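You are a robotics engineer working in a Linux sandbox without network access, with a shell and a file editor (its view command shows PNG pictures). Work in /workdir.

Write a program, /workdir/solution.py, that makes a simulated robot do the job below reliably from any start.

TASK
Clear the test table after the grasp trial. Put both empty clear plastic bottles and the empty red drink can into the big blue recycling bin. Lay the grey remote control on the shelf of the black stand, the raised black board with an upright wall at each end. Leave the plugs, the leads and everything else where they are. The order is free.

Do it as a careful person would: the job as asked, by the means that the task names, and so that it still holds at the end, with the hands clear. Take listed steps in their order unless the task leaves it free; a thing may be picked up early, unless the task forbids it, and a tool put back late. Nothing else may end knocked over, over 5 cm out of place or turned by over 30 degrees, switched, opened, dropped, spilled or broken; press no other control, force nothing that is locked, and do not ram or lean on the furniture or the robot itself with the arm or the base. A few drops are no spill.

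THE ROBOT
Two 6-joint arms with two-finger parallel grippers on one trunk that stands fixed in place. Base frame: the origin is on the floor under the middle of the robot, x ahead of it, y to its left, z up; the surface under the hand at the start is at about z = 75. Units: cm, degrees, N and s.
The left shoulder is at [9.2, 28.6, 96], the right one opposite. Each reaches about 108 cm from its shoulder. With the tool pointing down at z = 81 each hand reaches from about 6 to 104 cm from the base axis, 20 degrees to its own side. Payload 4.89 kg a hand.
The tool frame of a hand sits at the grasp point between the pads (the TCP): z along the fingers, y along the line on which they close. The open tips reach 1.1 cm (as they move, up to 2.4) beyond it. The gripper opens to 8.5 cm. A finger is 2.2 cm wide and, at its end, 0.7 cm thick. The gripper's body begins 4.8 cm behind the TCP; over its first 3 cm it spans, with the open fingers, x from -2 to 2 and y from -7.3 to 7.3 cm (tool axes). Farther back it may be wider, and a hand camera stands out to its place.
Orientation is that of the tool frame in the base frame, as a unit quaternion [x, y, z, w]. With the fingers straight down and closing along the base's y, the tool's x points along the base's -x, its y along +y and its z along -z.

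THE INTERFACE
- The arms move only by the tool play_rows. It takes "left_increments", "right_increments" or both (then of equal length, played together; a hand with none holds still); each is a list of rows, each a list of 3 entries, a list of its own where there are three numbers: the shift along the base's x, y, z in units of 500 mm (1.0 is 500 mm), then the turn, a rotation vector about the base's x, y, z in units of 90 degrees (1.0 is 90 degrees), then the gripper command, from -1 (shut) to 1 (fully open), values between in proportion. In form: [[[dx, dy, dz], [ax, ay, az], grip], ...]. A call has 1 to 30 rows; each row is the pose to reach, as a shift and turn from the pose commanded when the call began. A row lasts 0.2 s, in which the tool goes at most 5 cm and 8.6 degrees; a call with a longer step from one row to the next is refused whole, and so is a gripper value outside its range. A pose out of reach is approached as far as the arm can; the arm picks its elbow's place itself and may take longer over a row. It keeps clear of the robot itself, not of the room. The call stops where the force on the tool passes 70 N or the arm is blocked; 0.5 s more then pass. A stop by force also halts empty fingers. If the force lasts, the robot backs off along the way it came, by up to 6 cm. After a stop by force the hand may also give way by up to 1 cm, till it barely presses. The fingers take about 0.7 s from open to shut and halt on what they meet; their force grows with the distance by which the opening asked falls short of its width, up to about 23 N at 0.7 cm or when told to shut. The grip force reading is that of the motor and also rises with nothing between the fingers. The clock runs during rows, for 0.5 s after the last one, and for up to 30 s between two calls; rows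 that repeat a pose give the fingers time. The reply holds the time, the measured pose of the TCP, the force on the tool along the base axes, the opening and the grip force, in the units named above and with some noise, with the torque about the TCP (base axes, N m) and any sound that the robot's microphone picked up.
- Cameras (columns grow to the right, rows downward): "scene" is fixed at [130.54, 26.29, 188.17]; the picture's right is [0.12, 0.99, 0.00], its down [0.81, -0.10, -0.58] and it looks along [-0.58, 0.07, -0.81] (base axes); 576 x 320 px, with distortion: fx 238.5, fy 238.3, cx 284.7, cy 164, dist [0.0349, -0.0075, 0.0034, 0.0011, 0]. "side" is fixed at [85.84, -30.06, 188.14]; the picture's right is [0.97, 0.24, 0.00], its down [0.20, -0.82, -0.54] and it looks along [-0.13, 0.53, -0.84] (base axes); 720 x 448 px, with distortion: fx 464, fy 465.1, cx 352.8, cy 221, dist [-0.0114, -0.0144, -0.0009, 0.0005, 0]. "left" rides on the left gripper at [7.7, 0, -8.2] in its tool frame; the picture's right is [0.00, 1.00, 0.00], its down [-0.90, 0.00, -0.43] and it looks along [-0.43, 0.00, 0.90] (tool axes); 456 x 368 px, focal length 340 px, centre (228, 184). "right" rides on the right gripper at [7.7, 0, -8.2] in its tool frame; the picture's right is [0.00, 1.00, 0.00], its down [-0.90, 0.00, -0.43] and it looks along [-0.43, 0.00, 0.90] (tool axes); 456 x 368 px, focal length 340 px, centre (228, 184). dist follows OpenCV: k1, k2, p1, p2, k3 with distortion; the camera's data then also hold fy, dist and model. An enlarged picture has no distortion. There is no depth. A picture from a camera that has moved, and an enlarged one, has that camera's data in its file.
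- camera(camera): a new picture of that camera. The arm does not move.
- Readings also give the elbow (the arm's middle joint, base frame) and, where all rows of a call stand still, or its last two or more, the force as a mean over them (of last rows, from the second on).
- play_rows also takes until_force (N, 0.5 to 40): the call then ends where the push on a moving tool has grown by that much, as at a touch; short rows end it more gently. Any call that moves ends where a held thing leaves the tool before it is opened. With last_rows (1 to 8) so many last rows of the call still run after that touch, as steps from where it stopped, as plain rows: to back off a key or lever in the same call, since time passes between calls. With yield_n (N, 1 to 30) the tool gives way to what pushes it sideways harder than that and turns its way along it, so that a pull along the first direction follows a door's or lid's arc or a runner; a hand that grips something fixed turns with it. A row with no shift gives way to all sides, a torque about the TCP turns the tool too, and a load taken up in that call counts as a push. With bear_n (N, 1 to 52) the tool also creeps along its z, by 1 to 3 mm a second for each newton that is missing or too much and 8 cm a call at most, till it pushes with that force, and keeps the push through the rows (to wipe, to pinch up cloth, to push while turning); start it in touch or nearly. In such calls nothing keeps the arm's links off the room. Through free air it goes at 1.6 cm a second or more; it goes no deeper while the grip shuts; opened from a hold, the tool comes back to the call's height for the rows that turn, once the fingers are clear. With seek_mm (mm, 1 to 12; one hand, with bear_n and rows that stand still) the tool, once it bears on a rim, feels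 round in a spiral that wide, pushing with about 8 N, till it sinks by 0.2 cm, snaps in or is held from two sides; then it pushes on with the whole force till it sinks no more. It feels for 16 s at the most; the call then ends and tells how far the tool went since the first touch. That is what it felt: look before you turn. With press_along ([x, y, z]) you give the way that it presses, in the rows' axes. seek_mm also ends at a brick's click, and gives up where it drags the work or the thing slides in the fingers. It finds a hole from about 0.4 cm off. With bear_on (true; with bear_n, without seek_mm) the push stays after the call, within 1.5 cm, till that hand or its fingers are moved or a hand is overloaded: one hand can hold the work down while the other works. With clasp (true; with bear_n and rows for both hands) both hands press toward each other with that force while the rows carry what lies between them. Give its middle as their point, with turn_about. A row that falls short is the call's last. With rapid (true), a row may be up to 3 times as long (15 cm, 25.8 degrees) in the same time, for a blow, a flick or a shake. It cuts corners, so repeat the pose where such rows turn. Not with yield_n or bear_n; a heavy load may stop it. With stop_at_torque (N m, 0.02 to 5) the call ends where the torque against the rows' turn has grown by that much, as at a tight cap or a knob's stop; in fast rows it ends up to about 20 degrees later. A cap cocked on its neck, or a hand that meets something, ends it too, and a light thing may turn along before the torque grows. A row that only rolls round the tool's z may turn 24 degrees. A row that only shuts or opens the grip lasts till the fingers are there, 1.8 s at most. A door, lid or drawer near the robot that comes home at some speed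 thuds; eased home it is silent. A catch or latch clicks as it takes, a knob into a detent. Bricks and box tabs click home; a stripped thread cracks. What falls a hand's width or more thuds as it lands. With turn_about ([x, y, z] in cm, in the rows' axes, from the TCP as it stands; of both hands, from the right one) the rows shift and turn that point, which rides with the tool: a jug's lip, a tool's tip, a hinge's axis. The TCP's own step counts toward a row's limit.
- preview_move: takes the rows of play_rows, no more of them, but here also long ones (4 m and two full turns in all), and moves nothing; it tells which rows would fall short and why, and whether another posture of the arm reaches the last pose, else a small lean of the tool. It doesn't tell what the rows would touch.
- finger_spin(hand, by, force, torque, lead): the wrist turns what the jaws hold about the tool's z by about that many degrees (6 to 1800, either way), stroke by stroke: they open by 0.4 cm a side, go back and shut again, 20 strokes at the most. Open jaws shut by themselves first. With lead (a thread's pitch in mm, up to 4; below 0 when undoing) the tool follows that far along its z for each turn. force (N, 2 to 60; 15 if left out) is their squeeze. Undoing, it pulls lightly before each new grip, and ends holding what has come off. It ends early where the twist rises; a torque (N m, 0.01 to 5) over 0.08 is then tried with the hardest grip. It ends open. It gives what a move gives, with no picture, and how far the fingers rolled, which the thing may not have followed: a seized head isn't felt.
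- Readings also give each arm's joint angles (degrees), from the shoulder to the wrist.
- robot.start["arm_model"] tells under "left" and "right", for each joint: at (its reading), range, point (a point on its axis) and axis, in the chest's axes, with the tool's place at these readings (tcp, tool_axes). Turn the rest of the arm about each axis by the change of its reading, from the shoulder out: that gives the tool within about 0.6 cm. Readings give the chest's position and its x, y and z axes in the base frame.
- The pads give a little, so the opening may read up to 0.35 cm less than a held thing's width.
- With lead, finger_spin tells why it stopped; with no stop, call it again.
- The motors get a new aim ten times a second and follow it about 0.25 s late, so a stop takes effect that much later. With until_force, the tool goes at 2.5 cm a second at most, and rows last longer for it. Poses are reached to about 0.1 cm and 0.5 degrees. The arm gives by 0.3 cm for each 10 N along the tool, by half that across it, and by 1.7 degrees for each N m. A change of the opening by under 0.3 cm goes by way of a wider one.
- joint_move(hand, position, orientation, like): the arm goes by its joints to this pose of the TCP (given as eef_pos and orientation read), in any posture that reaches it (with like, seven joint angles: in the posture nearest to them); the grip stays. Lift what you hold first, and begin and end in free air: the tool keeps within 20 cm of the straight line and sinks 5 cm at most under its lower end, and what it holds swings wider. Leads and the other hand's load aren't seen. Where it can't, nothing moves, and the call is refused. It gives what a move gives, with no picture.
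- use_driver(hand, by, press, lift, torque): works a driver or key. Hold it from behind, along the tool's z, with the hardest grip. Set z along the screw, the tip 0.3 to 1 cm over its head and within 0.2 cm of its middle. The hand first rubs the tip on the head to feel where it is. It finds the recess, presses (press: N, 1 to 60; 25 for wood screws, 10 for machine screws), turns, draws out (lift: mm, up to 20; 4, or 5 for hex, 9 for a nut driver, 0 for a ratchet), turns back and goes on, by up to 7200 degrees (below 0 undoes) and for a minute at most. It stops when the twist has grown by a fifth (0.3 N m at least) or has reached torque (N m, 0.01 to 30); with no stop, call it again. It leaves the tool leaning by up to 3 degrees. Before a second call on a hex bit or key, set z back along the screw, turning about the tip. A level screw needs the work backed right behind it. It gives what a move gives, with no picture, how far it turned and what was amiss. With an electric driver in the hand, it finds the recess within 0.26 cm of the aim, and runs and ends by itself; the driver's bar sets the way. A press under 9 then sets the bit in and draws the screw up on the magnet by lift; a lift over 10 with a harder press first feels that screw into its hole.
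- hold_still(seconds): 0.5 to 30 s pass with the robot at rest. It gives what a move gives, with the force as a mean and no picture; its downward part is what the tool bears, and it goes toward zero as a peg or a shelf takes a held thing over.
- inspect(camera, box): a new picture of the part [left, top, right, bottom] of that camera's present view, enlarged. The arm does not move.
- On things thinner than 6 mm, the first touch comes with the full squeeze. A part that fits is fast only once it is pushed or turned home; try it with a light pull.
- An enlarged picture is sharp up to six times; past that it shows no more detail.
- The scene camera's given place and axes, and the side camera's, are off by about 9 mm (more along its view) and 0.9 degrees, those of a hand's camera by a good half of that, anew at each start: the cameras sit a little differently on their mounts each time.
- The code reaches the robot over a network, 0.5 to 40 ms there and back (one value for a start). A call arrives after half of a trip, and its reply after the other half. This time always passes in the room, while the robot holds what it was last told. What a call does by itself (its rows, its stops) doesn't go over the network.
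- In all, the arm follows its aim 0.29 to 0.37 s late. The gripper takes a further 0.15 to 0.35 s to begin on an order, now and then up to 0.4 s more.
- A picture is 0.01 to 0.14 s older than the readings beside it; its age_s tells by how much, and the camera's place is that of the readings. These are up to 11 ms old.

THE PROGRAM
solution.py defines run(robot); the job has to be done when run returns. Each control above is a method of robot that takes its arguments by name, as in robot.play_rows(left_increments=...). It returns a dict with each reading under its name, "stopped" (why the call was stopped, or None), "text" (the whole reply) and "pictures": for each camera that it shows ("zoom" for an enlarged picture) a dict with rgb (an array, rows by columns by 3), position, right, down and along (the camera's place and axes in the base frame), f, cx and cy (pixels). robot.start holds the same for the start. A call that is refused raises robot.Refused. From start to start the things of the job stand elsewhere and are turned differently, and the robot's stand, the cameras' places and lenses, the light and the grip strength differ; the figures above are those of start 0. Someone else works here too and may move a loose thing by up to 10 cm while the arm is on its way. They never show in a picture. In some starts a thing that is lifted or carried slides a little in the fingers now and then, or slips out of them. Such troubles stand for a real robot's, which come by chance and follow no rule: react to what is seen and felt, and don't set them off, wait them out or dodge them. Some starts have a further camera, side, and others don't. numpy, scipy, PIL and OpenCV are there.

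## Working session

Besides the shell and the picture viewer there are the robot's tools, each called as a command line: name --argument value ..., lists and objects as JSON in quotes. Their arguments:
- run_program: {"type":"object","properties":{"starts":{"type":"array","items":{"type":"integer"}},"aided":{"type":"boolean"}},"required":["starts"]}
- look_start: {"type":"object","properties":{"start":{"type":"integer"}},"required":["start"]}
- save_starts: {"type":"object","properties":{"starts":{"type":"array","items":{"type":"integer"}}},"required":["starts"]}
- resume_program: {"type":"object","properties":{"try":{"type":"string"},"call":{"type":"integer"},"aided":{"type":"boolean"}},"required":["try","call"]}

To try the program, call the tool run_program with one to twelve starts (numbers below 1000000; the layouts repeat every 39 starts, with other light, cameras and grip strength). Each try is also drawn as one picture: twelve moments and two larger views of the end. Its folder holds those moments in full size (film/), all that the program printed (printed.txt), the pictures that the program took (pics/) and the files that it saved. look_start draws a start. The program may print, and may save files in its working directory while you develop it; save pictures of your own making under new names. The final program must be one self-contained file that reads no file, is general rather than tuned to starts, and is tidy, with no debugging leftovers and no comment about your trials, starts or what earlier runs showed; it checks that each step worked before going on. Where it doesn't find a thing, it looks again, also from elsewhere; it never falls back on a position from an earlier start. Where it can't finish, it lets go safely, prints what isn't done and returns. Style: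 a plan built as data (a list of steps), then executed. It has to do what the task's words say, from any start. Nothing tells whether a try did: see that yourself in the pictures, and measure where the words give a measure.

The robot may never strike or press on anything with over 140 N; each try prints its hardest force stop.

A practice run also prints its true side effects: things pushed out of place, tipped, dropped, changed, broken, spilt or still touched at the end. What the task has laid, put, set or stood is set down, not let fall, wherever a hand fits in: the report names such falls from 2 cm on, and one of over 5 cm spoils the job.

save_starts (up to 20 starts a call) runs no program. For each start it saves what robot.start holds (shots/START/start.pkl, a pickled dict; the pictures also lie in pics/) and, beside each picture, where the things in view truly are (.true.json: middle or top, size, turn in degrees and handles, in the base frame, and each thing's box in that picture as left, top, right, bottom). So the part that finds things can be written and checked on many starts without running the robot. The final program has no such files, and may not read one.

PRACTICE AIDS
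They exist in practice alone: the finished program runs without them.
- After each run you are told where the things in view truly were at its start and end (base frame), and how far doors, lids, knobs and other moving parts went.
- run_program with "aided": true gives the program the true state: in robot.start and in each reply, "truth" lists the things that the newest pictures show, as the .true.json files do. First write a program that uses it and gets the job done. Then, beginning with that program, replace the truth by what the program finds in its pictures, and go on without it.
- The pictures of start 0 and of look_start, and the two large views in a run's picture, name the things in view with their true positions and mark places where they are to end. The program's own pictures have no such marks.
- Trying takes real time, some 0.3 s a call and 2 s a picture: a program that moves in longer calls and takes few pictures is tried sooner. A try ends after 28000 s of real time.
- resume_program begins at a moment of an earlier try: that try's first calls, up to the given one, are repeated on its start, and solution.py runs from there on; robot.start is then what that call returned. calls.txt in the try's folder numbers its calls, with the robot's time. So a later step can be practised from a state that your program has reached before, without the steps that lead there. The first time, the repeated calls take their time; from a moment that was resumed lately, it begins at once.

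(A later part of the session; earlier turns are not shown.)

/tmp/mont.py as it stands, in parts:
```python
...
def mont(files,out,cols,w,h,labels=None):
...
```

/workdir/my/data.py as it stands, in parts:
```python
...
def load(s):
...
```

```bash
cd /workdir; cat src/f_work.py my/z_aided.py my/z_common.py my/lib.py my/data.py
```

```text
# ---------------------------------------------------------------- the work

SQUEEZE = {"bottle": 11, "can": 9, "remote": 16}  # N; empty bottles and cans are easily crushed
VANTAGE_POINTS = np.array([(-14, -44, 0), (-52, -44, 0), (-50, -4, 0), (-50, 32, 0), (8, -44, 0), (-58, -84, 0), (0, 0, 25),
                           (-60, 64, 0), (-4, 34, 0)], float)  # from the foot of the stand's middle


class Moved(Trouble):
    """A thing is not where the plan had it."""


def apart(a, b):
    """How far the ends of two poses of a thing lie from each other."""
    ends = np.array([(-8.0, 0, 0), (8, 0, 0)])
    return np.linalg.norm(place_points(a.pose, ends) - place_points(b.pose, ends), axis=1).max()


class Worker:
    """Looks, plans and acts, and checks what came of it."""

    def __init__(self, robot):
        self.body, self.world = Body(robot), World()
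        self.eyes = Eyes(robot, self.body)
        self.rng = np.random.default_rng(0)
        self.bin_home = None

    # -- getting about

    def clearance(self, hand, joints, load=None):
        self.world.joints = {name: self.body.joints(name) for name in HANDS}
        return self.world.clearance(hand, joints, self.body.opening(hand), load)

    def at_rest(self):
        """The room as it is when the idle arm has been parked."""
        return replace(self.world, joints=dict.fromkeys(HANDS, PARKED))

    def travel(self, hand, joints, load=None):
        if np.abs(joints - self.body.joints(hand)).max() < 1:
            return
        path = find_path(self.body.joints(hand), joints, partial(self.clearance, hand, load=load), self.rng)
        if not path:
            raise Trouble("there is no free way")
        stopped = self.body.follow(hand, path)
        if stopped:
            raise Trouble(stopped)

    def park(self, hand):
        if np.abs(PARKED - self.body.joints(hand)).max() > 3:
            self.travel(hand, PARKED)

    def go_to(self, hand, pose, load=None):
        self.park(other(hand))
        self.travel(hand, solve_joints(hand, pose), load)

    # -- looking

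    def look_at(self, point, distance, tilt=0, hands=HANDS, avoid=()):
        """A view of the point by a hand's camera, or None where no hand gets one."""
        found = plan_view(self.at_rest(), {hand: self.body.joints(hand) for hand in hands}, point, distance, tilt, avoid)
        if not found:
            return None
        hand, pose = found
        self.body.set_grip(hand, FULL_OPENING)
        self.go_to(hand, pose)
        return self.eyes.shoot(hand)

    def notice(self, view):
        """Adds the loose things that this view shows for the first time."""
        for thing in self.eyes.detect(view, self.world):
            if not any(t.kind == thing.kind and np.linalg.norm(t.middle - thing.middle) < 6 for t in self.world.things):
                self.world.things.append(thing)

    def waiting(self, kind):
        """The things of this kind that are not yet in their place, the nearest first."""
        return sorted((t for t in self.world.things if t.kind == kind and not self.world.in_place(t)), key=lambda t: t.middle[0])

    def search(self, found, first=None):
        """Looks the table over, beginning around the point first, until found() is true."""
        points = place_points(self.world.stand, VANTAGE_POINTS)
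        if first is not None:
            points = [first, *sorted(points, key=lambda point: np.linalg.norm(point - first))]
        for tilt in (12, 36):
            for point in points:
                if found():
                    return
                view = self.look_at(point, 52, tilt)
                if view:
                    self.notice(view)

    def examine(self, thing):
        """Measures the thing's pose from close by. Raises Moved when it is gone."""
        view = self.look_at(thing.middle, 32, 36 if thing.standing else 0)
        seen = view and self.eyes.locate([view], thing)
        if not seen:
            self.world = self.world.without(thing)
            if view:
                self.notice(view)
            raise Moved(f"the {thing.kind} is not where it was")
        thing.pose = seen.pose

    def check_bin(self):
        """Tells whether the bin has been moved, and keeps track of it."""
        spot = self.eyes.track_bin(self.world)
        moved = np.linalg.norm(spot - self.world.bin) > 0.8
        if moved:
            print('BIN MOVED', self.world.bin, spot)
            self.world = self.world.with_bin_at(spot)
        return moved

    # -- handling

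    def approach(self, thing, reach):
        """Goes to the hover pose, makes sure that the thing is still there and goes in."""
        self.body.set_grip(reach.hand, reach.opening)
        self.go_to(reach.hand, reach.hover)
        seen = self.eyes.locate([self.eyes.shoot(reach.hand, 'hover')], thing)
        if not seen or apart(seen, thing) > 0.8:
            raise Moved(f"the {thing.kind} is not where it was")
        if self.body.glide(reach.hand, reach.goal, step=0.5, until_force=4):
            self.body.glide(reach.hand, reach.hover)
            raise Trouble("the hand met something on its way in")

    def take(self, thing, grasp, reach):
        hand = reach.hand
        self.approach(thing, reach)
        if not self.body.squeeze(hand, grasp.width, SQUEEZE[thing.kind]):
            self.body.set_grip(hand, reach.opening)
            self.body.glide(hand, reach.hover)
            raise Trouble(f"the fingers missed the {thing.kind}")
        self.world = self.world.without(thing)
        self.body.glide(hand, shifted(reach.goal, 1.5 * Z), step=0.6)
        self.body.glide(hand, reach.hover, step=1.5)
        self.check_hold(hand)
        self.eyes.shoot(hand, 'lifted')

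    def check_hold(self, hand):
        if not self.body.holds(hand):
            raise Trouble("the thing slipped out of the fingers")

    def set_down(self, kind, transfer):
        hand, reach, held, tried = transfer.place.hand, transfer.place, transfer.grasp.held, []
        for _ in range(6):
            self.go_to(hand, reach.hover, load_of(kind, held))
            self.check_hold(hand)
            seen = self.eyes.in_hand(self.eyes.shoot(hand, 'carried'), kind, held)
            slid = apart(Thing(kind, seen), Thing(kind, held)) > 0.8
            if slid:
                print('SLID', np.linalg.inv(held) @ seen)
                held = seen
            if not (self.check_bin() or slid):
                short = self.lower(reach)
                self.check_hold(hand)
                if short < 2.5 or len(tried) > 2:
                    break
                tried.append((reach.goal @ held)[:3, 3])
                self.body.glide(hand, reach.hover)
            reach = transfer.destination(self.at_rest(), hand, kind, held, transfer.grasp.width, tried=tried) or reach
        else:
            raise Trouble(f"found no place for the {kind}")
        self.eyes.shoot(hand, 'down')
        self.world.things.append(Thing(kind, self.body.pose(hand) @ held))
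        self.body.set_grip(hand, reach.opening)
        self.body.glide(hand, shifted(self.body.pose(hand), 4 * unit((reach.hover - reach.goal)[:3, 3])), step=1)
        self.body.glide(hand, reach.hover, step=2)
        self.eyes.shoot(hand, 'left')

    def lower(self, reach):
        """Lowers the held thing until it touches. Returns how far short of the goal that was."""
        hand = reach.hand
        stop = self.body.glide(hand, shifted(reach.goal, 1.5 * Z), step=0.5, until_force=4)
        if not stop:
            stop = self.body.glide(hand, shifted(reach.goal, -0.8 * Z), step=0.15, until_force=2.5)
        short = self.body.pose(hand)[2, 3] - reach.goal[2, 3]
        print('   touch', round(short, 2), stop and stop[:70], self.body.readings[hand + '_ft_force'])
        return short

    def swing(self, remote, swing):
        hand = swing.reach.hand
        self.approach(remote, swing.reach)
        stop = self.body.glide(hand, shifted(swing.reach.goal, swing.stroke), step=0.5, until_force=10)
        print('   swing', stop, self.body.readings[hand + '_ft_force'], 'expect', swing.outcome[:2, 3].round(1), np.degrees(np.arctan2(swing.outcome[1, 0], swing.outcome[0, 0])).round())
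        self.body.glide(hand, shifted(self.body.pose(hand), -0.08 * swing.stroke), step=1)
        self.body.glide(hand, shifted(self.body.pose(hand), 6 * Z))
        remote.pose = swing.outcome

    def move_bin(self, spot, reach):
        hand = reach.hand
        self.body.set_grip(hand, reach.opening)
        self.go_to(hand, reach.hover)
        self.eyes.shoot(hand, 'rim')
        if self.check_bin():
            raise Moved("the bin is not where it was")
        if self.body.glide(hand, reach.goal, step=0.5, until_force=4):
            self.body.glide(hand, reach.hover)
            raise Trouble("the hand met the bin")
        self.body.set_grip(hand, 0)
        self.body.glide(hand, shifted(reach.goal, 0.6 * Z), step=0.3)
        for corner in bin_route(self.world.bin, spot)[1:]:
            if self.body.glide(hand, shifted(reach.goal, np.r_[corner - self.world.bin, 0.6]), step=0.5, until_force=10):
                break
        self.body.glide(hand, shifted(self.body.pose(hand), -0.6 * Z), step=0.3)
        self.world = self.world.with_bin_at(self.world.bin + (self.body.pose(hand) - reach.goal)[:2, 3])
        self.body.set_grip(hand, reach.opening)
        self.body.glide(hand, shifted(self.body.pose(hand), 7 * Z))
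        self.check_bin()

    # -- the steps of the job

    def advance(self, kind, first):
        """One move toward bringing a thing of this kind to its place."""
        self.search(lambda: self.waiting(kind), first)
        if not self.waiting(kind):
            return
        thing = self.waiting(kind)[0]
        self.last = thing.middle
        self.check_bin()
        self.examine(thing)
        move = plan_job(self.at_rest(), thing)
        print(kind, type(move).__name__, 'relay' if isinstance(getattr(move, 'destination', 0), partial) else '', thing.middle.round(1), self.body.readings['time_s'])
        if isinstance(move, Swing):
            self.swing(thing, move)
        elif move:
            self.take(thing, move.grasp, move.pick)
            self.set_down(kind, move)
        else:
            spot = find_bin_spot(self.at_rest(), thing, self.bin_home)
            if spot is None:
                raise Trouble(f"the {kind} is out of reach")
            self.move_bin(spot, plan_bin_move(self.at_rest(), spot))

    def deliver(self, kind, count):
        """Works until so many things of this kind are in their place."""
        self.last = None
        for _ in range(8):
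            if sum(t.kind == kind and self.world.in_place(t) for t in self.world.things) >= count:
                return
            try:
                self.advance(kind, self.last)
            except Trouble as trouble:
                print(f"{kind}: {trouble}", self.body.readings['time_s'])
                self.eyes.shoot('scene', 'trouble')


import pickle, time
KINDS={'drink can':'can','water bottle':'bottle','remote control':'remote'}
def things_of(truth):
    out=[]
    caps=[np.array(t['centre']) for t in truth if t['name']=='bottle cap']
    for t in truth:
        k=KINDS.get(t['name'])
        if not k: continue
        c=np.array(t['centre'])
        if k=='can': pose=frame(c,Z,X) if t['tilt']<30 or t['tilt']>150 else frame(c,level(t['yaw']-90.),Z)
        elif k=='bottle':
            pose=frame(c,Z,X) if t['tilt']<30 else frame(c,level(t['yaw']-90.),Z)
        else: pose=frame(c,level(t['yaw']*1.),Z)
        out.append(Thing(k,pose))
    return out
LOG=[]
def brief(truth): return ' '.join(f"{t['name'].split()[-1]}{t['centre']}{t['yaw']:.0f}/{t['tilt']}".replace(' ','') for t in truth if t['name'] in(*KINDS,'recycling bin'))
class Eyes:
    def __init__(s,robot,body): s.robot,s.body,s.seen=robot,body,set()
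    def shoot(s,cam,note=''):
        r=s.robot.camera(camera=cam)
        LOG.append(dict(cam=cam,note=note,reply=r,readings={k:v for k,v in s.body.readings.items() if k not in('pictures','truth')}))
        new=[x for x in brief(r['truth']).split() if x not in s.seen]; s.seen|=set(new)
        if new: print('      pic',len(LOG),cam,note,*new)
        return r
    def detect(s,view,world): return [t for t in things_of(view['truth']) if not world.in_bin(t)]
    def locate(s,views,thing):
        c=[t for v in views for t in things_of(v['truth']) if t.kind==thing.kind and np.linalg.norm(t.middle-thing.middle)<4]
        if not c: return None
        t=c[0]
        if t.standing and thing.standing: return Thing(t.kind,shifted(thing.pose,t.middle-thing.middle))
        return t
    def track_bin(s,world):
        return np.array([t for t in s.shoot('scene')['truth'] if t['name']=='recycling bin'][0]['centre'][:2])
    def in_hand(s,view,kind,held):
        tool=s.body.pose(LOG[-1]['cam']); exp=tool@held
        t=min([t for t in view['truth'] if KINDS.get(t['name'])==kind],key=lambda t:np.linalg.norm(t['centre']-exp[:3,3]))
        d=(np.linalg.inv(tool)@np.r_[t['centre'],1])[:3]-held[:3,3]
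        print('   in hand',d.round(1),'tilt',t['tilt'],'held',held[:3,3].round(1),s.body.readings[LOG[-1]['cam']+'_finger_force'])
        return held
def run(robot):
    k=Worker(robot); w=k.world
    for t in robot.start['truth']:
        if t['name']=='black stand shelf': w.stand=frame([t['top'][0],t['top'][1],TABLE],X,Z)
        elif t['name']=='recycling bin': w.bin=np.array(t['centre'][:2])
    w.things=things_of(robot.start['truth']); k.bin_home=w.bin
    try:
        k.eyes.shoot('scene','start')
        for h in HANDS: k.park(h)
        k.eyes.shoot('scene','parked')
        for h in HANDS:
            k.eyes.shoot(h,'parked'); seen=[]
            pts=place_points(w.stand,np.array([(-28,-46,0),(-38,38,0.)]))
            p=min(pts,key=lambda p:np.linalg.norm(p-SHOULDER*HANDS[h]))
            for i in range(3):
                v=k.look_at(p,45,24,[h],seen); LOG[-1]['note']='calib'; seen.append(k.body.pose(h)@CAMERA); k.notice(v)
        k.search(lambda:len(k.world.things)>=4)
        for kind,n in(('can',1),('bottle',1),('bottle',2),('remote',1)): k.deliver(kind,n)
        if np.linalg.norm(k.world.bin-k.bin_home)>2: k.move_bin(*plan_bin_return(k.at_rest(),k.bin_home))
        k.look_at([t for t in k.world.things if t.kind=='remote'][0].middle,35); LOG[-1]['note']='shelf'
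        k.look_at(np.r_[k.world.bin,90],40); LOG[-1]['note']='bin'
        for h in HANDS: k.park(h)
    except Trouble as e:
        print('TROUBLE',e,k.body.readings['text']); k.eyes.shoot('scene','trouble')
    finally:
        print([l for l in k.body.readings['text'].split('\n') if 'so far' in l])
        pickle.dump(LOG,open('log.pkl','wb'))


import pickle, time
def things_of(truth):
    out=[]
    for t in truth:
        if t['name']=='drink can': k='can'
        elif t['name']=='water bottle': k='bottle'
        elif t['name']=='remote control': k='remote'
        else: continue
        tilt=t.get('tilt',0)
        if k=='can': pose=frame(t['centre'],Z,X) if t['centre'][2]>80 else frame(t['centre'],level(t['yaw']*1.),Z)
        elif k=='bottle': pose=frame(t['centre'],Z,X) if t['centre'][2]>83 else frame(t['centre'],level(t['yaw']-90.),Z)
        else: pose=frame(t['centre'],level(t['yaw']*1.),Z)
        out.append(Thing(k,pose))
    return out
LOG=[]
class Eyes:
    def __init__(s,robot,body): s.robot,s.body=robot,body
    def shoot(s,cam,note=''):
        r=s.robot.camera(camera=cam)
        LOG.append(dict(cam=cam,note=note,reply=r,readings={k:v for k,v in s.body.readings.items() if k not in('pictures','truth')}))
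        if note: print('   pic',len(LOG),cam,note,' '.join(f"{t['name'].split()[-1]}{t['centre']}{t['yaw']:.0f}/{t['tilt']}".replace(' ','') for t in r['truth'] if t['name'] in('water bottle','drink can','remote control','recycling bin')))
        return r
    def locate(s,views,thing):
        c=[t for v in views for t in things_of(v['truth']) if t.kind==thing.kind]
        if not c: return None
        t=min(c,key=lambda t:np.linalg.norm(t.middle-thing.middle))
        if t.standing and thing.standing: return Thing(t.kind,shifted(thing.pose,t.middle-thing.middle))
        return t

def setup(robot):
    k=Worker(robot); w=k.world
    tr=k.eyes.shoot('scene','setup')['truth']
    for t in tr:
        if t['name']=='black stand shelf': w.stand=frame([t['top'][0],t['top'][1],TABLE],X,Z)
        elif t['name']=='recycling bin': w.bin=np.array(t['centre'][:2])
    w.things=things_of(tr)
    for h in HANDS: k.body.grip[h]=k.body.opening(h)
    return k
import glob,os
_src=''.join(open(f).read() for f in sorted(glob.glob('/workdir/src/[a-y]_*.py')))
open('/workdir/my/_sol.py','w').write(_src)
from _sol import *
from data import *
PARK=np.array([-50,-20,95,75,90,0.])
def tworld(s):
    st,d=load(s); w=World()
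    w.stand=frame([*d['black stand shelf'][0]['top'][:2],TABLE],X,Z); w.bin=np.array(d['recycling bin'][0]['centre'][:2])
    w.things.append(Thing('can',frame(d['drink can'][0]['centre'],Z,X)))
    for t in d['water bottle']: w.things.append(Thing('bottle',frame(t['centre'],level(t['yaw']-90.),Z)))
    t=d['remote control'][0]; w.things.append(Thing('remote',frame(t['centre'],level(t['yaw']*1.),Z)))

    return w
ARMN=['sh']*2+['upper']*13+['elbow']*4+['fore']*11+['w1']*5+['w2']*4+['w3']*2
def why(w,hand,q,opening=8.5,load=None):
    if not allowed(q): return 'joints '+str(np.round(q))
    links,lr,tool=arm_balls(hand,q); balls=hand_balls(opening); names=ARMN+[f'hand{np.round(b[:3],1)}' for b in balls]
    m=np.r_[np.full(len(lr),ARM_MARGIN),np.where(balls[:,3]<1,0,HAND_MARGIN)]
    if load is not None: balls=np.vstack([balls,load]); names+=['load']*len(load); m=np.r_[m,np.zeros(len(load))]
    P=np.r_[links,place_points(tool,balls[:,:3])]; R=np.r_[lr,balls[:,3]]+m
    D={'table':P[:,2]-TABLE,'trunk':box_distance(P-TABLE*Z,TRUNK)}
    if w.bin is not None: D['bin']=bin_distance(P,w.bin)
    for i,b in enumerate(FURNITURE): D[f'furn{i}']=box_distance(place_points(np.linalg.inv(w.stand),P),b[None])
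    for i,t in enumerate(w.things): D[f'{t.kind}{i}']=ball_distance(P,place_points(t.pose,BALLS[t.kind][:,:3]),BALLS[t.kind][:,3])
    L=sorted(((d-R)[2:].min(),k,names[2+(d-R)[2:].argmin()]) for k,d in D.items())
    return f'c={w.clearance(hand,q[None],opening,load)[0]:.1f} q={np.round(q)} '+'; '.join(f'{a:.1f} {k}-{n}' for a,k,n in L[:2])
import pickle,json,glob,os,numpy as np,cv2
ROOT='/workdir/shots'
STARTS=sorted(map(int,os.listdir(ROOT)))
def load(s):
    st=pickle.load(open(f'{ROOT}/{s}/start.pkl','rb'))
    th={}
    for f in glob.glob(f'{ROOT}/{s}/pics/*true.json'):
        for t in json.load(open(f))['things']:
            th[(t['name'],tuple(t.get('centre',t.get('top'))))]=t
    d={}
    for k in sorted(th): d.setdefault(k[0],[]).append(th[k])
    return st,d
def proj(c,P):
    P=np.asarray(P,float); d=P-np.asarray(c['position'])
    z=d@np.asarray(c['along']); x=d@np.asarray(c['right'])/z; y=d@np.asarray(c['down'])/z
    if 'dist' in c:
        k1,k2,p1,p2,k3=c['dist']; r2=np.minimum(x*x+y*y,2.5); g=1+k1*r2+k2*r2**2+k3*r2**3
        x,y=x*g+2*p1*x*y+p2*(r2+2*x*x),y*g+p1*(r2+2*y*y)+2*p2*x*y
    return np.stack([c['cx']+c['f']*x,c['cy']+c.get('fy',c['f'])*y],-1),z
def ray(c,uv):
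    K=np.array([[c['f'],0,c['cx']],[0,c.get('fy',c['f']),c['cy']],[0,0,1]])
    x,y=cv2.undistortPoints(np.array([[uv]],float),K,np.array(c.get('dist',np.zeros(5)),float))[0,0]
    d=np.asarray(c['along'])+x*np.asarray(c['right'])+y*np.asarray(c['down']); return d/np.linalg.norm(d)
def ortho(c,xs,ys,z):
    X,Y=np.meshgrid(xs,ys,indexing='ij'); uv,dep=proj(c,np.stack([X,Y,np.full_like(X,z)],-1))
    h,w=c['rgb'].shape[:2]
    ok=(dep>0)&(uv[...,0]>0)&(uv[...,0]<w-1)&(uv[...,1]>0)&(uv[...,1]<h-1)
    return cv2.remap(c['rgb'],uv[...,0].astype('f4')-.5,uv[...,1].astype('f4')-.5,cv2.INTER_CUBIC),ok
```

```bash
cd /workdir; cat runs/015_start9/printed.txt; echo; cat runs/015_start7/printed.txt; echo; cat runs/015_start0/printed.txt; cat runs/015_start4/printed.txt
```

```text
      pic 1 scene start bottle[69.4,-4.9,78.1]-121/90 bin[32.4,28.3,88.5]164/0 bottle[83.1,10.3,78.1]-21/90 can[25.4,60.0,81.1]-109/0 control[95.4,-8.0,75.9]5/0
can NoneType  [25.4 60.  81.1] 88.0
      pic 15 scene  bin[31.0,2.2,88.5]169/0
BIN MOVED [32.01  2.28] [31.   2.2]
can Transfer  [25.4 60.  81.1] 139.2
      pic 19 left lifted can[26.4,58.4,89.9]-108/1
can: stopped in row 24 (left hand): the held thing left the tool; the commanded pose is now the measured one 165.4
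      pic 20 scene trouble can[23.6,34.4,78.2]115/90
can Transfer relay [23.6 34.4 78.2] 173.8
      pic 25 left lifted can[25.8,35.4,86.7]115/90
      pic 26 left carried can[34.8,34.0,89.0]-14/180
   in hand [-0.1 -0.   0.1] tilt 180 held [1.8 0.  1.7] 7.4
   touch 0.5 stopped in row 10 (left hand): the force on the tool changed by as muc [-0.2, 0.1, -0.4]
      pic 28 left down can[34.8,28.7,81.2]-15/177
      pic 29 left left can[34.8,28.4,81.1]-15/180
can Transfer  [34.8 28.4 81.1] 214.4
      pic 33 left lifted can[33.0,27.4,89.8]-15/180
can: stopped in row 10 (left hand): the held thing left the tool; the commanded pose is now the measured one 236.1
      pic 34 scene trouble can[44.7,30.8,78.2]-61/90
      pic 35 left  can[44.8,30.7,78.2]-61/90
can Transfer relay [44.8 30.7 78.2] 244.9
      pic 39 left lifted can[43.8,30.2,87.1]-61/90
      pic 40 left carried can[39.7,31.6,87.4]-105/3
   in hand [-0.2  0.   0.1] tilt 3 held [-1.9 -0.   1.3] 8.1
   touch 0.26 stopped in row 12 (left hand): the force on the tool changed by as muc [-0.3, 0.7, 0.9]
      pic 42 left down can[34.8,28.8,81.2]-105/1
      pic 43 left left can[34.6,28.7,81.1]-105/0
can Transfer  [34.6 28.7 81.1] 286.9
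can: the thing slipped out of the fingers 304.3
      pic 47 scene trouble can[34.6,28.5,81.1]-105/0
can Transfer  [34.6 28.5 81.1] 316.4
      pic 52 left lifted can[33.0,27.5,89.8]-105/0
can: stopped in row 11 (left hand): the held thing left the tool; the commanded pose is now the measured one 337.0
      pic 53 scene trouble can[24.1,24.8,78.2]-89/90
can Transfer relay [24.1 24.8 78.2] 346.3
      pic 58 left lifted can[26.2,24.7,86.9]-89/92
      pic 59 left carried can[34.8,33.8,88.6]-165/172
   in hand [-0.  -0.   0.4] tilt 172 held [1.8 0.  1.7] 9.5
   touch 0.46 stopped in row 10 (left hand): the force on the tool changed by as muc [0.0, 0.0, 0.2]
      pic 61 left down can[34.8,28.4,81.4]-165/172
      pic 62 left left can[34.8,27.5,81.1]-165/180
bottle Transfer relay [69.4 -4.9 78.1] 394.1
      pic 66 left lifted bottle[69.4,-5.1,87.1]-122/91
      pic 67 left carried bottle[40.5,-17.1,90.0]-55/1
   in hand [-0.1  0.  -0. ] tilt 1 held [-9.1  0.   0.8] 8.9
   touch 0.16 stopped in row 13 (left hand): the force on the tool changed by as muc [-0.2, -0.1, 0.8]
      pic 69 left down bottle[34.9,-19.2,85.2]-55/1
      pic 70 left left bottle[35.0,-19.1,85.1]-55/0
bottle Transfer  [ 35.  -19.1  85.1] 436.3
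      pic 74 right lifted bottle[35.8,-18.9,94.0]-55/0
      pic 75 right carried bottle[27.6,-1.6,115.6]-30/0
   in hand [ 0.1 -0.1  0. ] tilt 0 held [-2.   0.   9.5] 10.6
   touch 0.03 stopped in row 13 (right hand): the force on the tool changed by as mu [0.6, 0.6, 0.4]
      pic 77 right down bottle[27.5,-1.4,85.6]-31/1
      pic 78 right left bottle[27.5,-1.5,85.5]-31/0
bottle Transfer relay [83.1 10.3 78.1] 493.6
      pic 82 left lifted bottle[83.3,10.2,87.3]-21/90
      pic 83 left carried bottle[54.9,42.6,90.2]-65/1
   in hand [ 0.1 -0.1 -0.2] tilt 1 held [-9.1  0.   0.8] 10.1
   touch -0.05 stopped in row 14 (left hand): the force on the tool changed by as muc [-0.3, 0.1, 1.4]
      pic 85 left down bottle[53.1,37.0,85.2]-65/1
      pic 86 left left bottle[53.1,36.9,85.1]-65/0
bottle Transfer  [53.1 36.9 85.1] 553.0
      pic 90 left lifted bottle[53.9,37.4,94.3]-65/2
      pic 91 left carried bottle[29.5,7.4,115.1]-149/3
   in hand [ 0.3 -0.   0.5] tilt 3 held [-2.   0.   9.5] 7.3
   touch 0.54 stopped in row 10 (left hand): the force on the tool changed by as muc [0.2, 1.0, 0.9]
      pic 93 left down bottle[29.6,7.4,85.7]-149/3
      pic 94 left left bottle[29.3,7.9,85.5]-149/0
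remote Transfer relay [95.4 -8.  75.9] 602.8
remote: the thing slipped out of the fingers 635.2
      pic 98 scene trouble control[92.3,-9.4,75.9]10/0
remote NoneType  [92.3 -9.4 75.9] 648.3
remote: the remote is out of reach 648.3
remote NoneType  [92.3 -9.4 75.9] 648.3
remote: the remote is out of reach 648.3
remote NoneType  [92.3 -9.4 75.9] 648.3
remote: the remote is out of reach 648.3
remote NoneType  [92.3 -9.4 75.9] 648.3
remote: the remote is out of reach 648.3
remote NoneType  [92.3 -9.4 75.9] 648.3
remote: the remote is out of reach 648.3
remote NoneType  [92.3 -9.4 75.9] 648.3
remote: the remote is out of reach 648.3
remote NoneType  [92.3 -9.4 75.9] 648.3
remote: the remote is out of reach 648.3
[]
Traceback (most recent call last):
  File "solution.py", line 1129, in run
    if np.linalg.norm(k.world.bin-k.bin_home)>2: k.move_bin(*plan_bin_return(k.at_rest(),k.bin_home))
                                                 ~~~~~~~~~~^^^^^^^^^^^^^^^^^^^^^^^^^^^^^^^^^^^^^^^^^^
TypeError: <run_path>.Worker.move_bin() argument after * must be an iterable, not NoneType

      pic 1 scene start bottle[69.4,5.1,78.1]-121/90 bin[35.1,28.5,88.5]-85/0 bottle[83.1,20.3,78.1]-21/90 can[29.5,72.1,81.1]59/0 control[105.7,12.3,75.9]-78/0
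can Transfer relay [29.5 72.1 81.1] 62.9
can: there is no free way 62.9
can Transfer relay [29.5 72.1 81.1] 62.9
can: there is no free way 62.9
can Transfer relay [29.5 72.1 81.1] 62.9
can: there is no free way 62.9
can Transfer relay [29.5 72.1 81.1] 62.9
can: there is no free way 62.9
can Transfer relay [29.5 72.1 81.1] 62.9
can: there is no free way 62.9
can Transfer relay [29.5 72.1 81.1] 62.9
can: there is no free way 62.9
can Transfer relay [29.5 72.1 81.1] 62.9
can: there is no free way 62.9
can Transfer relay [29.5 72.1 81.1] 62.9
can: there is no free way 62.9
bottle Transfer relay [69.4  5.1 78.1] 111.2
      pic 38 left lifted bottle[69.2,5.1,87.2]-122/91
      pic 39 left carried bottle[40.8,7.9,90.1]-65/1
   in hand [ 0.  -0.  -0.1] tilt 1 held [-9.1  0.   0.8] 11.9
   touch 0.01 stopped in row 14 (left hand): the force on the tool changed by as muc [0.1, -0.6, 0.8]
      pic 41 left down bottle[34.8,6.7,85.2]-65/1
      pic 42 left left bottle[35.3,5.9,85.1]-64/0
bottle Transfer  [35.3  5.9 85.1] 154.0
      pic 46 left lifted bottle[36.0,5.2,93.9]-66/1
      pic 47 left carried bottle[30.3,28.5,115.4]-30/0
   in hand [-0.1 -0.1  0.1] tilt 0 held [-2.   0.   9.5] 8.5
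   touch 0.13 stopped in row 13 (left hand): the force on the tool changed by as muc [0.5, -0.4, -0.5]
      pic 49 left down bottle[30.2,28.5,85.6]-31/0
      pic 50 left left bottle[30.2,28.5,85.5]-31/0
bottle Transfer  [83.1 20.3 78.1] 205.1
      pic 54 left lifted bottle[81.9,17.4,86.4]-21/90
      pic 55 left carried bottle[37.8,24.2,115.4]-15/1
   in hand [-0.1 -0.   0.2] tilt 1 held [-6.5 -0.   7.1] 9.8
   touch 0.19 stopped in row 13 (left hand): the force on the tool changed by as muc [-0.1, 1.3, 0.2]
      pic 57 left down bottle[37.6,24.1,85.5]-15/0
remote NoneType  [105.7  12.3  75.9] 274.5
      pic 63 scene  bottle[25.9,2.1,85.5]-24/0 bin[30.9,2.4,88.5]-80/0 bottle[33.8,-1.7,85.5]-11/0
BIN MOVED [31.93  2.44] [30.9  2.4]
remote Swing  [105.7  12.3  75.9] 324.9
   swing None [0.3, -1.0, 0.3] expect [102.1  10. ] -36.0
      pic 67 scene  bottle[25.5,1.5,85.5]-24/0 bin[30.5,1.8,88.5]-80/0 bottle[33.4,-2.3,85.5]-11/0 control[103.0,8.6,75.9]-32/0
remote Transfer  [103.    8.6  75.9] 357.5
      pic 70 left lifted control[101.0,9.8,84.8]-32/0
      pic 71 left carried control[85.9,55.8,109.2]-48/0
   in hand [-0.2  0.   0. ] tilt 0 held [0.2 0.  1.9] 15.4
   touch -0.08 stopped in row 14 (left hand): the force on the tool changed by as muc [-1.3, 1.2, 0.4]
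      pic 73 left down control[87.0,54.7,101.6]-48/0
      pic 74 left left control[87.0,54.7,101.5]-48/0
      pic 77 scene  bottle[29.5,28.1,85.5]-24/0 bin[34.5,28.4,88.5]-79/0 bottle[37.4,24.4,85.5]-9/0
[]

      pic 1 scene start bottle[69.4,5.1,78.1]-121/90 bin[35.0,28.8,88.5]-3/0 bottle[83.1,20.3,78.1]-21/90 can[34.5,53.1,81.1]78/0 control[101.9,8.6,75.9]-132/0
can Transfer  [34.5 53.1 81.1] 64.1
      pic 14 left lifted can[35.8,52.0,89.6]79/0
      pic 15 left carried can[35.0,23.8,111.4]-146/0
   in hand [ 0.1 -0.   0.2] tilt 0 held [1.7 0.  3.8] 8.1
   touch 0.23 stopped in row 12 (left hand): the force on the tool changed by as muc [-0.2, -0.4, -0.4]
      pic 17 left down can[34.9,23.8,81.5]-146/0
bottle Transfer relay [69.4  5.1 78.1] 119.7
      pic 22 left lifted bottle[69.2,5.1,87.0]-122/91
      pic 23 left carried bottle[40.9,7.8,90.4]-65/1
   in hand [ 0.1 -0.  -0.1] tilt 1 held [-9.1  0.   0.8] 10.6
   touch -0.08 stopped in row 14 (left hand): the force on the tool changed by as muc [0.9, -0.2, 0.8]
      pic 25 left down bottle[35.0,6.8,85.2]-66/1
      pic 26 left left bottle[35.2,6.8,85.1]-66/0
bottle Transfer  [35.2  6.8 85.1] 161.0
      pic 30 left lifted bottle[35.8,6.2,93.9]-67/0
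      pic 31 left carried bottle[30.7,31.2,115.4]-61/0
   in hand [-0.1 -0.   0.1] tilt 0 held [-2.   0.   9.5] 10.4
   touch 0.11 stopped in row 14 (left hand): the force on the tool changed by as muc [0.4, 0.0, 0.8]
      pic 33 left down bottle[30.7,31.2,85.6]-61/1
      pic 34 left left bottle[30.6,31.1,85.5]-61/0
bottle Transfer  [83.1 20.3 78.1] 211.0
      pic 38 left lifted bottle[81.9,16.7,86.0]-21/90
      pic 39 left carried bottle[39.2,31.3,115.2]75/0
   in hand [0.2 0.1 0.3] tilt 0 held [ 5.1 -0.   8.3] 13.1
   touch 0.31 stopped in row 12 (left hand): the force on the tool changed by as muc [-0.2, -0.8, 0.3]
      pic 41 left down bottle[39.3,31.3,85.6]75/0
      pic 42 left left bottle[39.3,31.4,85.5]75/0
remote NoneType  [101.9   8.6  75.9] 270.7
      pic 47 scene  bottle[28.1,5.4,85.5]-63/0 bin[32.4,2.8,88.5]-4/0 bottle[36.8,5.5,85.5]73/0 can[32.2,-2.1,81.5]-148/0
remote Swing  [101.9   8.6  75.9] 317.5
remote: the hand met something on its way in 332.8
      pic 51 scene trouble bottle[27.5,3.8,85.5]-65/0 bin[31.7,1.0,88.5]-6/0 bottle[36.2,3.6,85.6]72/0 can[31.3,-3.9,81.5]-150/0
      pic 52 scene  bottle[36.2,3.5,85.6]72/0
BIN MOVED [31.95  2.77] [31.7  1. ]
      pic 53 left  bottle[36.2,3.5,85.5]72/0
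remote Swing  [101.9   8.6  75.9] 343.2
   swing None [0.8, -0.3, -0.6] expect [99.9 12.4] -174.0
      pic 55 scene  bottle[27.1,2.6,85.5]-66/0 bin[31.2,-0.2,88.5]-8/0 bottle[35.8,2.2,85.5]70/0 can[30.7,-5.1,81.5]-151/0 control[100.7,13.4,75.9]-180/0
BIN MOVED [31.7  1. ] [31.2 -0.2]
remote Transfer  [100.7  13.4  75.9] 375.2
      pic 58 left lifted control[98.8,13.6,84.7]180/0
      pic 59 left carried control[91.3,53.7,108.9]-120/1
   in hand [ 0.1 -0.  -0. ] tilt 1 held [0.1 0.  1.8] 13.4
   touch 0.09 stopped in row 16 (left hand): the force on the tool changed by as muc [-1.3, -0.5, 0.1]
      pic 61 left down control[91.8,54.7,101.6]-120/1
      pic 62 left left control[91.7,54.7,101.5]-120/0
      pic 65 scene  bottle[31.8,31.9,85.5]-71/0 bin[35.6,28.6,88.5]-11/0 bottle[40.4,30.9,85.5]66/0 can[35.0,23.9,81.5]-156/0
['hardest press of base, trunk or arm so far: 80 N', 'stops so far: 1']
      pic 1 scene start bottle[69.4,-34.9,78.1]-121/90 bin[33.3,-5.3,88.5]-83/0 bottle[83.1,-19.7,78.1]-21/90 can[29.0,35.4,81.1]-177/0 control[98.9,-30.6,75.9]88/0
can Transfer  [29.  35.4 81.1] 65.3
      pic 14 right lifted can[30.3,34.1,89.9]-178/0
      pic 15 right carried can[29.7,-1.6,111.4]-178/0
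   in hand [-0.1 -0.   0.1] tilt 0 held [1.7 0.  3.8] 9.0
   touch 0.05 stopped in row 13 (right hand): the force on the tool changed by as mu [-0.4, 0.3, 0.5]
      pic 17 right down can[29.7,-1.7,81.5]-178/0
bottle Transfer relay [ 69.4 -34.9  78.1] 115.9
      pic 22 right lifted bottle[69.5,-35.0,87.2]-122/91
      pic 23 right carried bottle[40.8,-25.1,90.1]-75/1
   in hand [ 0.  0. -0.] tilt 1 held [-9.1  0.   0.8] 12.2
   touch 0.03 stopped in row 14 (right hand): the force on the tool changed by as mu [-0.2, 0.5, 0.4]
      pic 25 right down bottle[34.9,-25.3,85.2]-75/1
      pic 26 right left bottle[35.7,-22.7,85.1]-78/0
bottle Transfer  [ 35.7 -22.7  85.1] 161.6
      pic 30 left lifted bottle[36.4,-23.3,94.1]-77/0
      pic 31 left carried bottle[32.1,-10.2,115.6]27/0
   in hand [ 0.1  0.  -0. ] tilt 0 held [-2.   0.   9.5] 13.7
   touch -0.03 stopped in row 14 (left hand): the force on the tool changed by as muc [-0.3, 0.2, 0.1]
      pic 33 left down bottle[31.9,-10.1,85.6]27/0
      pic 34 left left bottle[31.9,-10.1,85.5]27/0
bottle Transfer relay [ 83.1 -19.7  78.1] 221.9
      pic 38 right lifted bottle[83.0,-19.7,87.2]-19/91
      pic 39 right carried bottle[56.8,2.1,90.2]175/2
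   in hand [ 0.1  0.  -0.2] tilt 2 held [-9.1  0.   0.8] 9.1
   touch -0.0 stopped in row 14 (right hand): the force on the tool changed by as mu [-0.4, -0.1, 0.5]
      pic 41 right down bottle[52.8,6.8,85.2]175/1
      pic 42 right left bottle[52.9,6.7,85.1]175/0
bottle Transfer  [52.9  6.7 85.1] 267.4
      pic 46 left lifted bottle[53.7,6.1,93.1]173/0
      pic 47 left carried bottle[38.0,-4.0,114.7]44/1
   in hand [-0.3 -0.   0.8] tilt 1 held [-2.   0.   9.5] 9.0
   touch 0.92 stopped in row 8 (left hand): the force on the tool changed by as much [-0.7, 0.5, 1.0]
      pic 49 left down bottle[38.0,-4.0,85.6]44/1
      pic 50 left left bottle[37.9,-3.9,85.5]44/0
remote Swing  [ 98.9 -30.6  75.9] 331.7
   swing None [-0.2, -0.1, 0.1] expect [ 94.9 -28.9] 46.0
      pic 54 scene  control[93.5,-27.8,75.9]50/0
remote Transfer  [ 93.5 -27.8  75.9] 363.6
      pic 57 right lifted control[91.9,-29.7,84.6]50/0
remote: stopped in row 10 (right hand): the held thing left the tool; the commanded pose is now the measured one 385.7
      pic 58 scene trouble control[95.7,-26.5,76.1]70/180
remote Swing  [ 95.7 -26.5  76.1] 393.8
   swing None [-0.2, 0.4, -0.6] expect [ 92.5 -23.7] 28.0
      pic 63 scene  control[94.3,-23.7,76.1]-2/180
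remote Transfer  [ 94.3 -23.7  76.1] 427.0
      pic 66 right lifted control[91.3,-23.7,84.7]-2/180
      pic 67 right carried control[81.5,13.0,108.8]84/180
   in hand [-0.1  0.   0. ] tilt 180 held [-1.1 -0.   3. ] 19.2
   touch 0.13 stopped in row 13 (right hand): the force on the tool changed by as mu [0.1, -0.1, 1.1]
      pic 69 right down control[81.8,14.9,101.8]84/180
      pic 70 right left control[81.8,14.9,101.7]84/180
[]
```

View /workdir/start0/pics/000_scene.png

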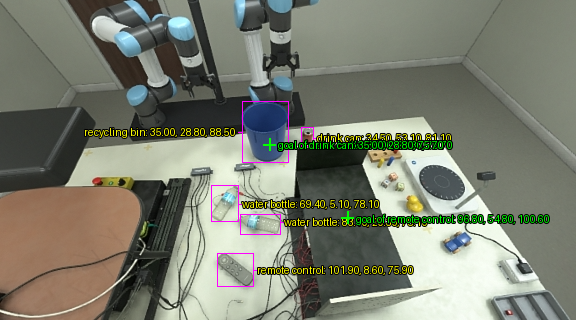

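```bash
cd /workdir; cat my/mont.py my/t3.py; ls runs/015_start9 runs/015_start9/film; ls runs/015_start9/pics | head -100 | tr '\n' ' '
```

```text
import sys,cv2,numpy as np
def mont(files,out,cols,w,h,labels=None):
    ims=[]
    for i,f in enumerate(files):
        im=cv2.imread(f) if isinstance(f,str) else f
        s=min(w/im.shape[1],h/im.shape[0]); im=cv2.resize(im,None,fx=s,fy=s,interpolation=cv2.INTER_AREA if s<1 else cv2.INTER_CUBIC)
        c=np.zeros((h,w,3),np.uint8); c[:min(h,im.shape[0]),:min(w,im.shape[1])]=im[:h,:w]
        if labels: cv2.putText(c,str(labels[i]),(4,18),0,0.6,(0,255,255),2)
        ims.append(c)
    while len(ims)%cols: ims.append(np.zeros((h,w,3),np.uint8))
    cv2.imwrite(out,np.vstack([np.hstack(ims[i:i+cols]) for i in range(0,len(ims),cols)]))
from lib import *
import time,sys
def desc(p):
    if not p: return '   --   '
    if isinstance(p,Swing): return f'swing {p.reach.hand[0]} t{np.degrees(np.arccos(-p.reach.goal[2,2])):.0f} {p.reach.score:.1f}'
    g,a,b=p.grasp,p.pick,p.place; tilt=np.degrees(np.arccos(-a.goal[2,2])); off=(np.linalg.inv(g.held))[0,3]
    return ('RELAY%s '%p.destination.keywords['spot'].round() if isinstance(p.destination,partial) else '')+f'{a.hand[0]} t{tilt:2.0f} o{off:.0f} {a.score:.1f} {b.score:.1f}'
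for s in ([int(a) for a in sys.argv[1:]] or STARTS):
    w=tworld(s); out=[]; t=time.time(); todo=list(w.things); home=w.bin
    while todo and len(out)<12:
        th=todo[0]; p=plan_job(w,th)
        if not p:
            spot=find_bin_spot(w,th,home)
            if spot is not None:
                out.append(f'BIN {plan_bin_move(w,spot).hand[0]} {w.bin[1]:.0f}>{spot[1]:.0f}'); w=w.with_bin_at(spot); continue
        out.append(desc(p))
        if isinstance(p,Swing): th.pose=p.outcome; continue
        if p:
            th.pose=p.place.goal@p.grasp.held
            if isinstance(p.destination,partial): continue
        else: w=w.without(th)
        todo.pop(0)
    if w.bin is not home: out.append('back '+str(bool(plan_bin_return(w,home))))
    print(s,' | '.join(out),round(time.time()-t),flush=True)
runs/015_start9:
calls.txt
film
film.png
log.pkl
pics
printed.txt
solution.py

runs/015_start9/film:
00_0s.png
01_72s.png
02_120s.png
03_197s.png
04_312s.png
05_420s.png
06_486s.png
07_628s.png
08_653s.png
09_659s.png
10_661s.png
11_663s.png
000_left.json 000_left.png 000_right.json 000_right.png 000_scene.json 000_scene.png 000_side.json 000_side.png 001_scene.json 001_scene.png 005_scene.json 005_scene.png 006_left.json 006_left.png 009_left.json 009_left.png 014_left.json 014_left.png 019_left.json 019_left.png 020_right.json 020_right.png 026_right.json 026_right.png 030_right.json 030_right.png 034_right.json 034_right.png 035_scene.json 035_scene.png 039_right.json 039_right.png 047_left.json 047_left.png 048_scene.json 048_scene.png 062_scene.json 062_scene.png 063_scene.json 063_scene.png 067_left.json 067_left.png 071_left.json 071_left.png 078_left.json 078_left.png 081_scene.json 081_scene.png 084_left.json 084_left.png 085_scene.json 085_scene.png 087_left.json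 087_left.png 089_left.json 089_left.png 096_left.json 096_left.png 099_left.json 099_left.png 100_scene.json 100_scene.png 103_left.json 103_left.png 108_left.json 108_left.png 109_scene.json 109_scene.png 111_left.json 111_left.png 114_left.json 114_left.png 121_left.json 121_left.png 123_scene.json 123_scene.png 126_left.json 126_left.png 127_scene.json 127_scene.png 129_left.json 129_left.png 131_left.json 131_left.png 138_left.json 138_left.png 140_left.json 140_left.png 141_scene.json 141_scene.png 144_left.json 144_left.png 148_left.json 148_left.png 149_scene.json 149_scene.png 151_left.json 151_left.png 153_left.json 153_left.png 
```

```bash
cd /workdir; sed -n 60,150p runs/015_start9/calls.txt | cut -c1-220
```

```text
60 165.5 s camera
61 167.1 s play_rows
62 170.3 s play_rows
63 170.4 s camera
64 170.4 s camera
65 173.8 s play_rows
66 173.8 s camera
67 179.2 s play_rows
68 179.2 s camera
69 183.9 s play_rows
70 185.6 s play_rows
71 186.8 s play_rows
72 188.5 s play_rows
73 190.6 s play_rows
74 190.6 s camera
75 197.1 s play_rows
76 197.2 s camera
77 197.2 s camera
78 201.7 s play_rows
79 204.2 s play_rows
80 204.2 s camera
81 205.9 s play_rows
82 207.7 s play_rows
83 209.4 s play_rows
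84 209.4 s camera
85 209.4 s camera
86 214.4 s play_rows
87 214.4 s camera
88 221.0 s play_rows
89 221.0 s camera
90 225.7 s play_rows
91 227.3 s play_rows
92 229.4 s play_rows
93 231.1 s play_rows
94 233.2 s play_rows
95 233.2 s camera
96 236.1 s play_rows
97 236.1 s camera
98 237.8 s play_rows
99 241.9 s play_rows
100 241.9 s camera
101 242.0 s camera
102 244.9 s play_rows
103 245.0 s camera
104 253.9 s play_rows
105 253.9 s camera
106 258.6 s play_rows
107 260.4 s play_rows
108 262.6 s play_rows
109 264.2 s play_rows
110 266.3 s play_rows
111 266.3 s camera
112 271.3 s play_rows
113 271.4 s camera
114 271.4 s camera
115 275.7 s play_rows
116 278.5 s play_rows
117 278.5 s camera
118 280.2 s play_rows
119 282.1 s play_rows
120 283.7 s play_rows
121 283.8 s camera
122 283.8 s camera
123 286.9 s play_rows
124 286.9 s camera
125 293.0 s play_rows
126 293.0 s camera
127 297.7 s play_rows
128 299.1 s play_rows
129 300.6 s play_rows
130 302.2 s play_rows
131 304.3 s play_rows
132 304.3 s camera
133 306.5 s play_rows
134 312.1 s play_rows
135 312.1 s camera
136 312.2 s camera
137 316.4 s play_rows
138 316.4 s camera
139 322.5 s play_rows
140 322.6 s camera
141 327.2 s play_rows
142 328.7 s play_rows
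143 330.2 s play_rows
144 331.8 s play_rows
145 333.9 s play_rows
146 333.9 s camera
147 337.0 s play_rows
148 337.1 s camera
149 338.6 s play_rows
150 343.5 s play_rows
```

```bash
cd /workdir/my; export OMP_NUM_THREADS=1; cat > t7.py <<'E'
from lib import *
import pickle,sys
L=pickle.load(open('../runs/015_start9/log.pkl','rb'))
from mont import mont
ims=[];lab=[]
for i,e in enumerate(L):
    if e['cam']!='scene' and 15<i<66:
        r=e['readings']; h=e['cam']
        R=Rotation.from_quat(r[h+'_orientation']).as_matrix()
        print(i+1,e['note'],r['time_s'],r[h+'_eef_pos'],'tilt',np.degrees(np.arccos(-R[2,2])).round(),r[h+'_opening'],r[h+'_finger_force'])
        if e['note'] in('lifted','hover'):
            ims.append(e['reply']['pictures'][h]['rgb'][...,::-1].copy()); lab.append(f"{i+1} {e['note']}")
mont(ims[:12],'m.png',4,380,307,lab)
E
python t7.py
```

```text
17  139.2 [33.13, 46.63, 96.37] tilt 61.0 8.51 0.1
18 hover 148.3 [26.34, 58.43, 94.09] tilt 24.0 8.51 0.2
19 lifted 159.5 [26.43, 58.36, 94.08] tilt 24.0 6.37 10.0
21  170.3 [28.03, 48.54, 120.8] tilt 37.0 8.46 0.1
23  173.8 [27.09, 34.51, 99.41] tilt 25.0 8.46 0.1
24 hover 179.2 [27.71, 36.3, 87.67] tilt 28.0 8.46 0.1
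25 lifted 190.6 [27.84, 36.35, 87.54] tilt 28.0 6.3 8.0
26 carried 197.1 [34.82, 34.83, 91.33] tilt 62.0 6.3 7.4
28 down 204.2 [34.76, 29.45, 83.98] tilt 62.0 6.3 7.7
29 left 209.4 [34.85, 34.92, 91.2] tilt 62.0 8.51 0.0
31  214.4 [33.95, 41.98, 98.5] tilt 46.0 8.51 0.1
32 hover 221.0 [33.12, 27.55, 94.12] tilt 24.0 8.51 0.0
33 lifted 233.2 [33.08, 27.46, 94.1] tilt 24.0 6.27 10.3
35  241.9 [28.83, 31.76, 122.52] tilt 18.0 8.54 0.1
37  244.9 [43.08, 27.86, 99.61] tilt 26.0 8.54 0.0
38 hover 253.9 [41.98, 28.92, 87.79] tilt 15.0 8.54 0.1
39 lifted 266.3 [41.82, 29.13, 87.86] tilt 15.0 6.29 8.8
40 carried 271.3 [40.46, 31.99, 89.85] tilt 75.0 6.29 8.1
42 down 278.5 [35.48, 29.21, 83.57] tilt 75.0 6.29 7.9
43 left 283.7 [40.53, 32.1, 89.8] tilt 75.0 8.52 0.1
45  286.9 [43.91, 40.53, 96.93] tilt 58.0 8.52 0.1
46 hover 293.0 [32.99, 27.81, 94.09] tilt 24.0 8.52 0.1
48  312.1 [29.29, 22.26, 121.91] tilt 26.0 8.51 0.1
50  316.4 [27.3, 22.04, 100.27] tilt 13.0 8.47 0.1
51 hover 322.5 [32.96, 27.27, 94.05] tilt 24.0 8.47 0.0
52 lifted 333.9 [33.01, 27.47, 94.09] tilt 24.0 6.3 10.0
54  343.5 [25.01, 28.99, 121.46] tilt 29.0 8.52 0.0
56  346.3 [21.12, 23.2, 99.4] tilt 25.0 8.52 0.1
57 hover 357.8 [28.61, 24.85, 87.62] tilt 28.0 8.52 0.1
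58 lifted 368.9 [28.62, 24.76, 87.77] tilt 28.0 6.29 9.9
59 carried 375.4 [34.82, 34.87, 91.13] tilt 62.0 6.29 9.5
61 down 382.5 [34.79, 29.45, 83.94] tilt 62.0 6.29 9.3
62 left 387.7 [34.7, 34.87, 91.29] tilt 62.0 8.53 0.0
64  394.1 [65.96, -4.95, 99.42] tilt 26.0 8.53 0.0
65 hover 404.3 [61.72, -0.18, 87.86] tilt 0.0 7.12 0.1
66 lifted 414.8 [61.51, -0.26, 87.84] tilt 0.0 3.0 9.0
```

```bash
cd /workdir/my; export OMP_NUM_THREADS=1; cat > logs.py <<'E'
import pickle,glob,numpy as np
from mont import mont
def log(name): return pickle.load(open(f'/workdir/runs/{name}/log.pkl','rb'))
def pic(e): return e['reply']['pictures'][e['cam']]
def show(name,idx,out='m.png',cols=4,w=456,h=368):
    L=log(name); mont([pic(L[i-1])['rgb'][...,::-1].copy() for i in idx],out,cols,w,h,[f"{i} {L[i-1]['cam']} {L[i-1]['note']}" for i in idx])
E
python -c "
from logs import *
L=log('015_start0'); print([(i+1,e['cam'][0],e['note']) for i,e in enumerate(L)])
show('015_start0',[3,4,5,6,7,8,9,10,12,13,14,15])
"
```

```text
[(1, 's', 'start'), (2, 's', 'parked'), (3, 'l', 'parked'), (4, 'l', 'calib'), (5, 'l', 'calib'), (6, 'l', 'calib'), (7, 'r', 'parked'), (8, 'r', 'calib'), (9, 'r', 'calib'), (10, 'r', 'calib'), (11, 's', ''), (12, 'l', ''), (13, 'l', 'hover'), (14, 'l', 'lifted'), (15, 'l', 'carried'), (16, 's', ''), (17, 'l', 'down'), (18, 'l', 'left'), (19, 's', ''), (20, 'l', ''), (21, 'l', 'hover'), (22, 'l', 'lifted'), (23, 'l', 'carried'), (24, 's', ''), (25, 'l', 'down'), (26, 'l', 'left'), (27, 's', ''), (28, 'l', ''), (29, 'l', 'hover'), (30, 'l', 'lifted'), (31, 'l', 'carried'), (32, 's', ''), (33, 'l', 'down'), (34, 'l', 'left'), (35, 's', ''), (36, 'l', ''), (37, 'l', 'hover'), (38, 'l', 'lifted'), (39, 'l', 'carried'), (40, 's', ''), (41, 'l', 'down'), (42, 'l', 'left'), (43, 's',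 ''), (44, 'l', ''), (45, 'l', 'rim'), (46, 's', ''), (47, 's', ''), (48, 's', ''), (49, 'l', ''), (50, 'l', 'hover'), (51, 's', 'trouble'), (52, 's', ''), (53, 'l', ''), (54, 'l', 'hover'), (55, 's', ''), (56, 'l', ''), (57, 'l', 'hover'), (58, 'l', 'lifted'), (59, 'l', 'carried'), (60, 's', ''), (61, 'l', 'down'), (62, 'l', 'left'), (63, 'r', 'rim'), (64, 's', ''), (65, 's', ''), (66, 'l', 'shelf'), (67, 'l', 'bin')]
```

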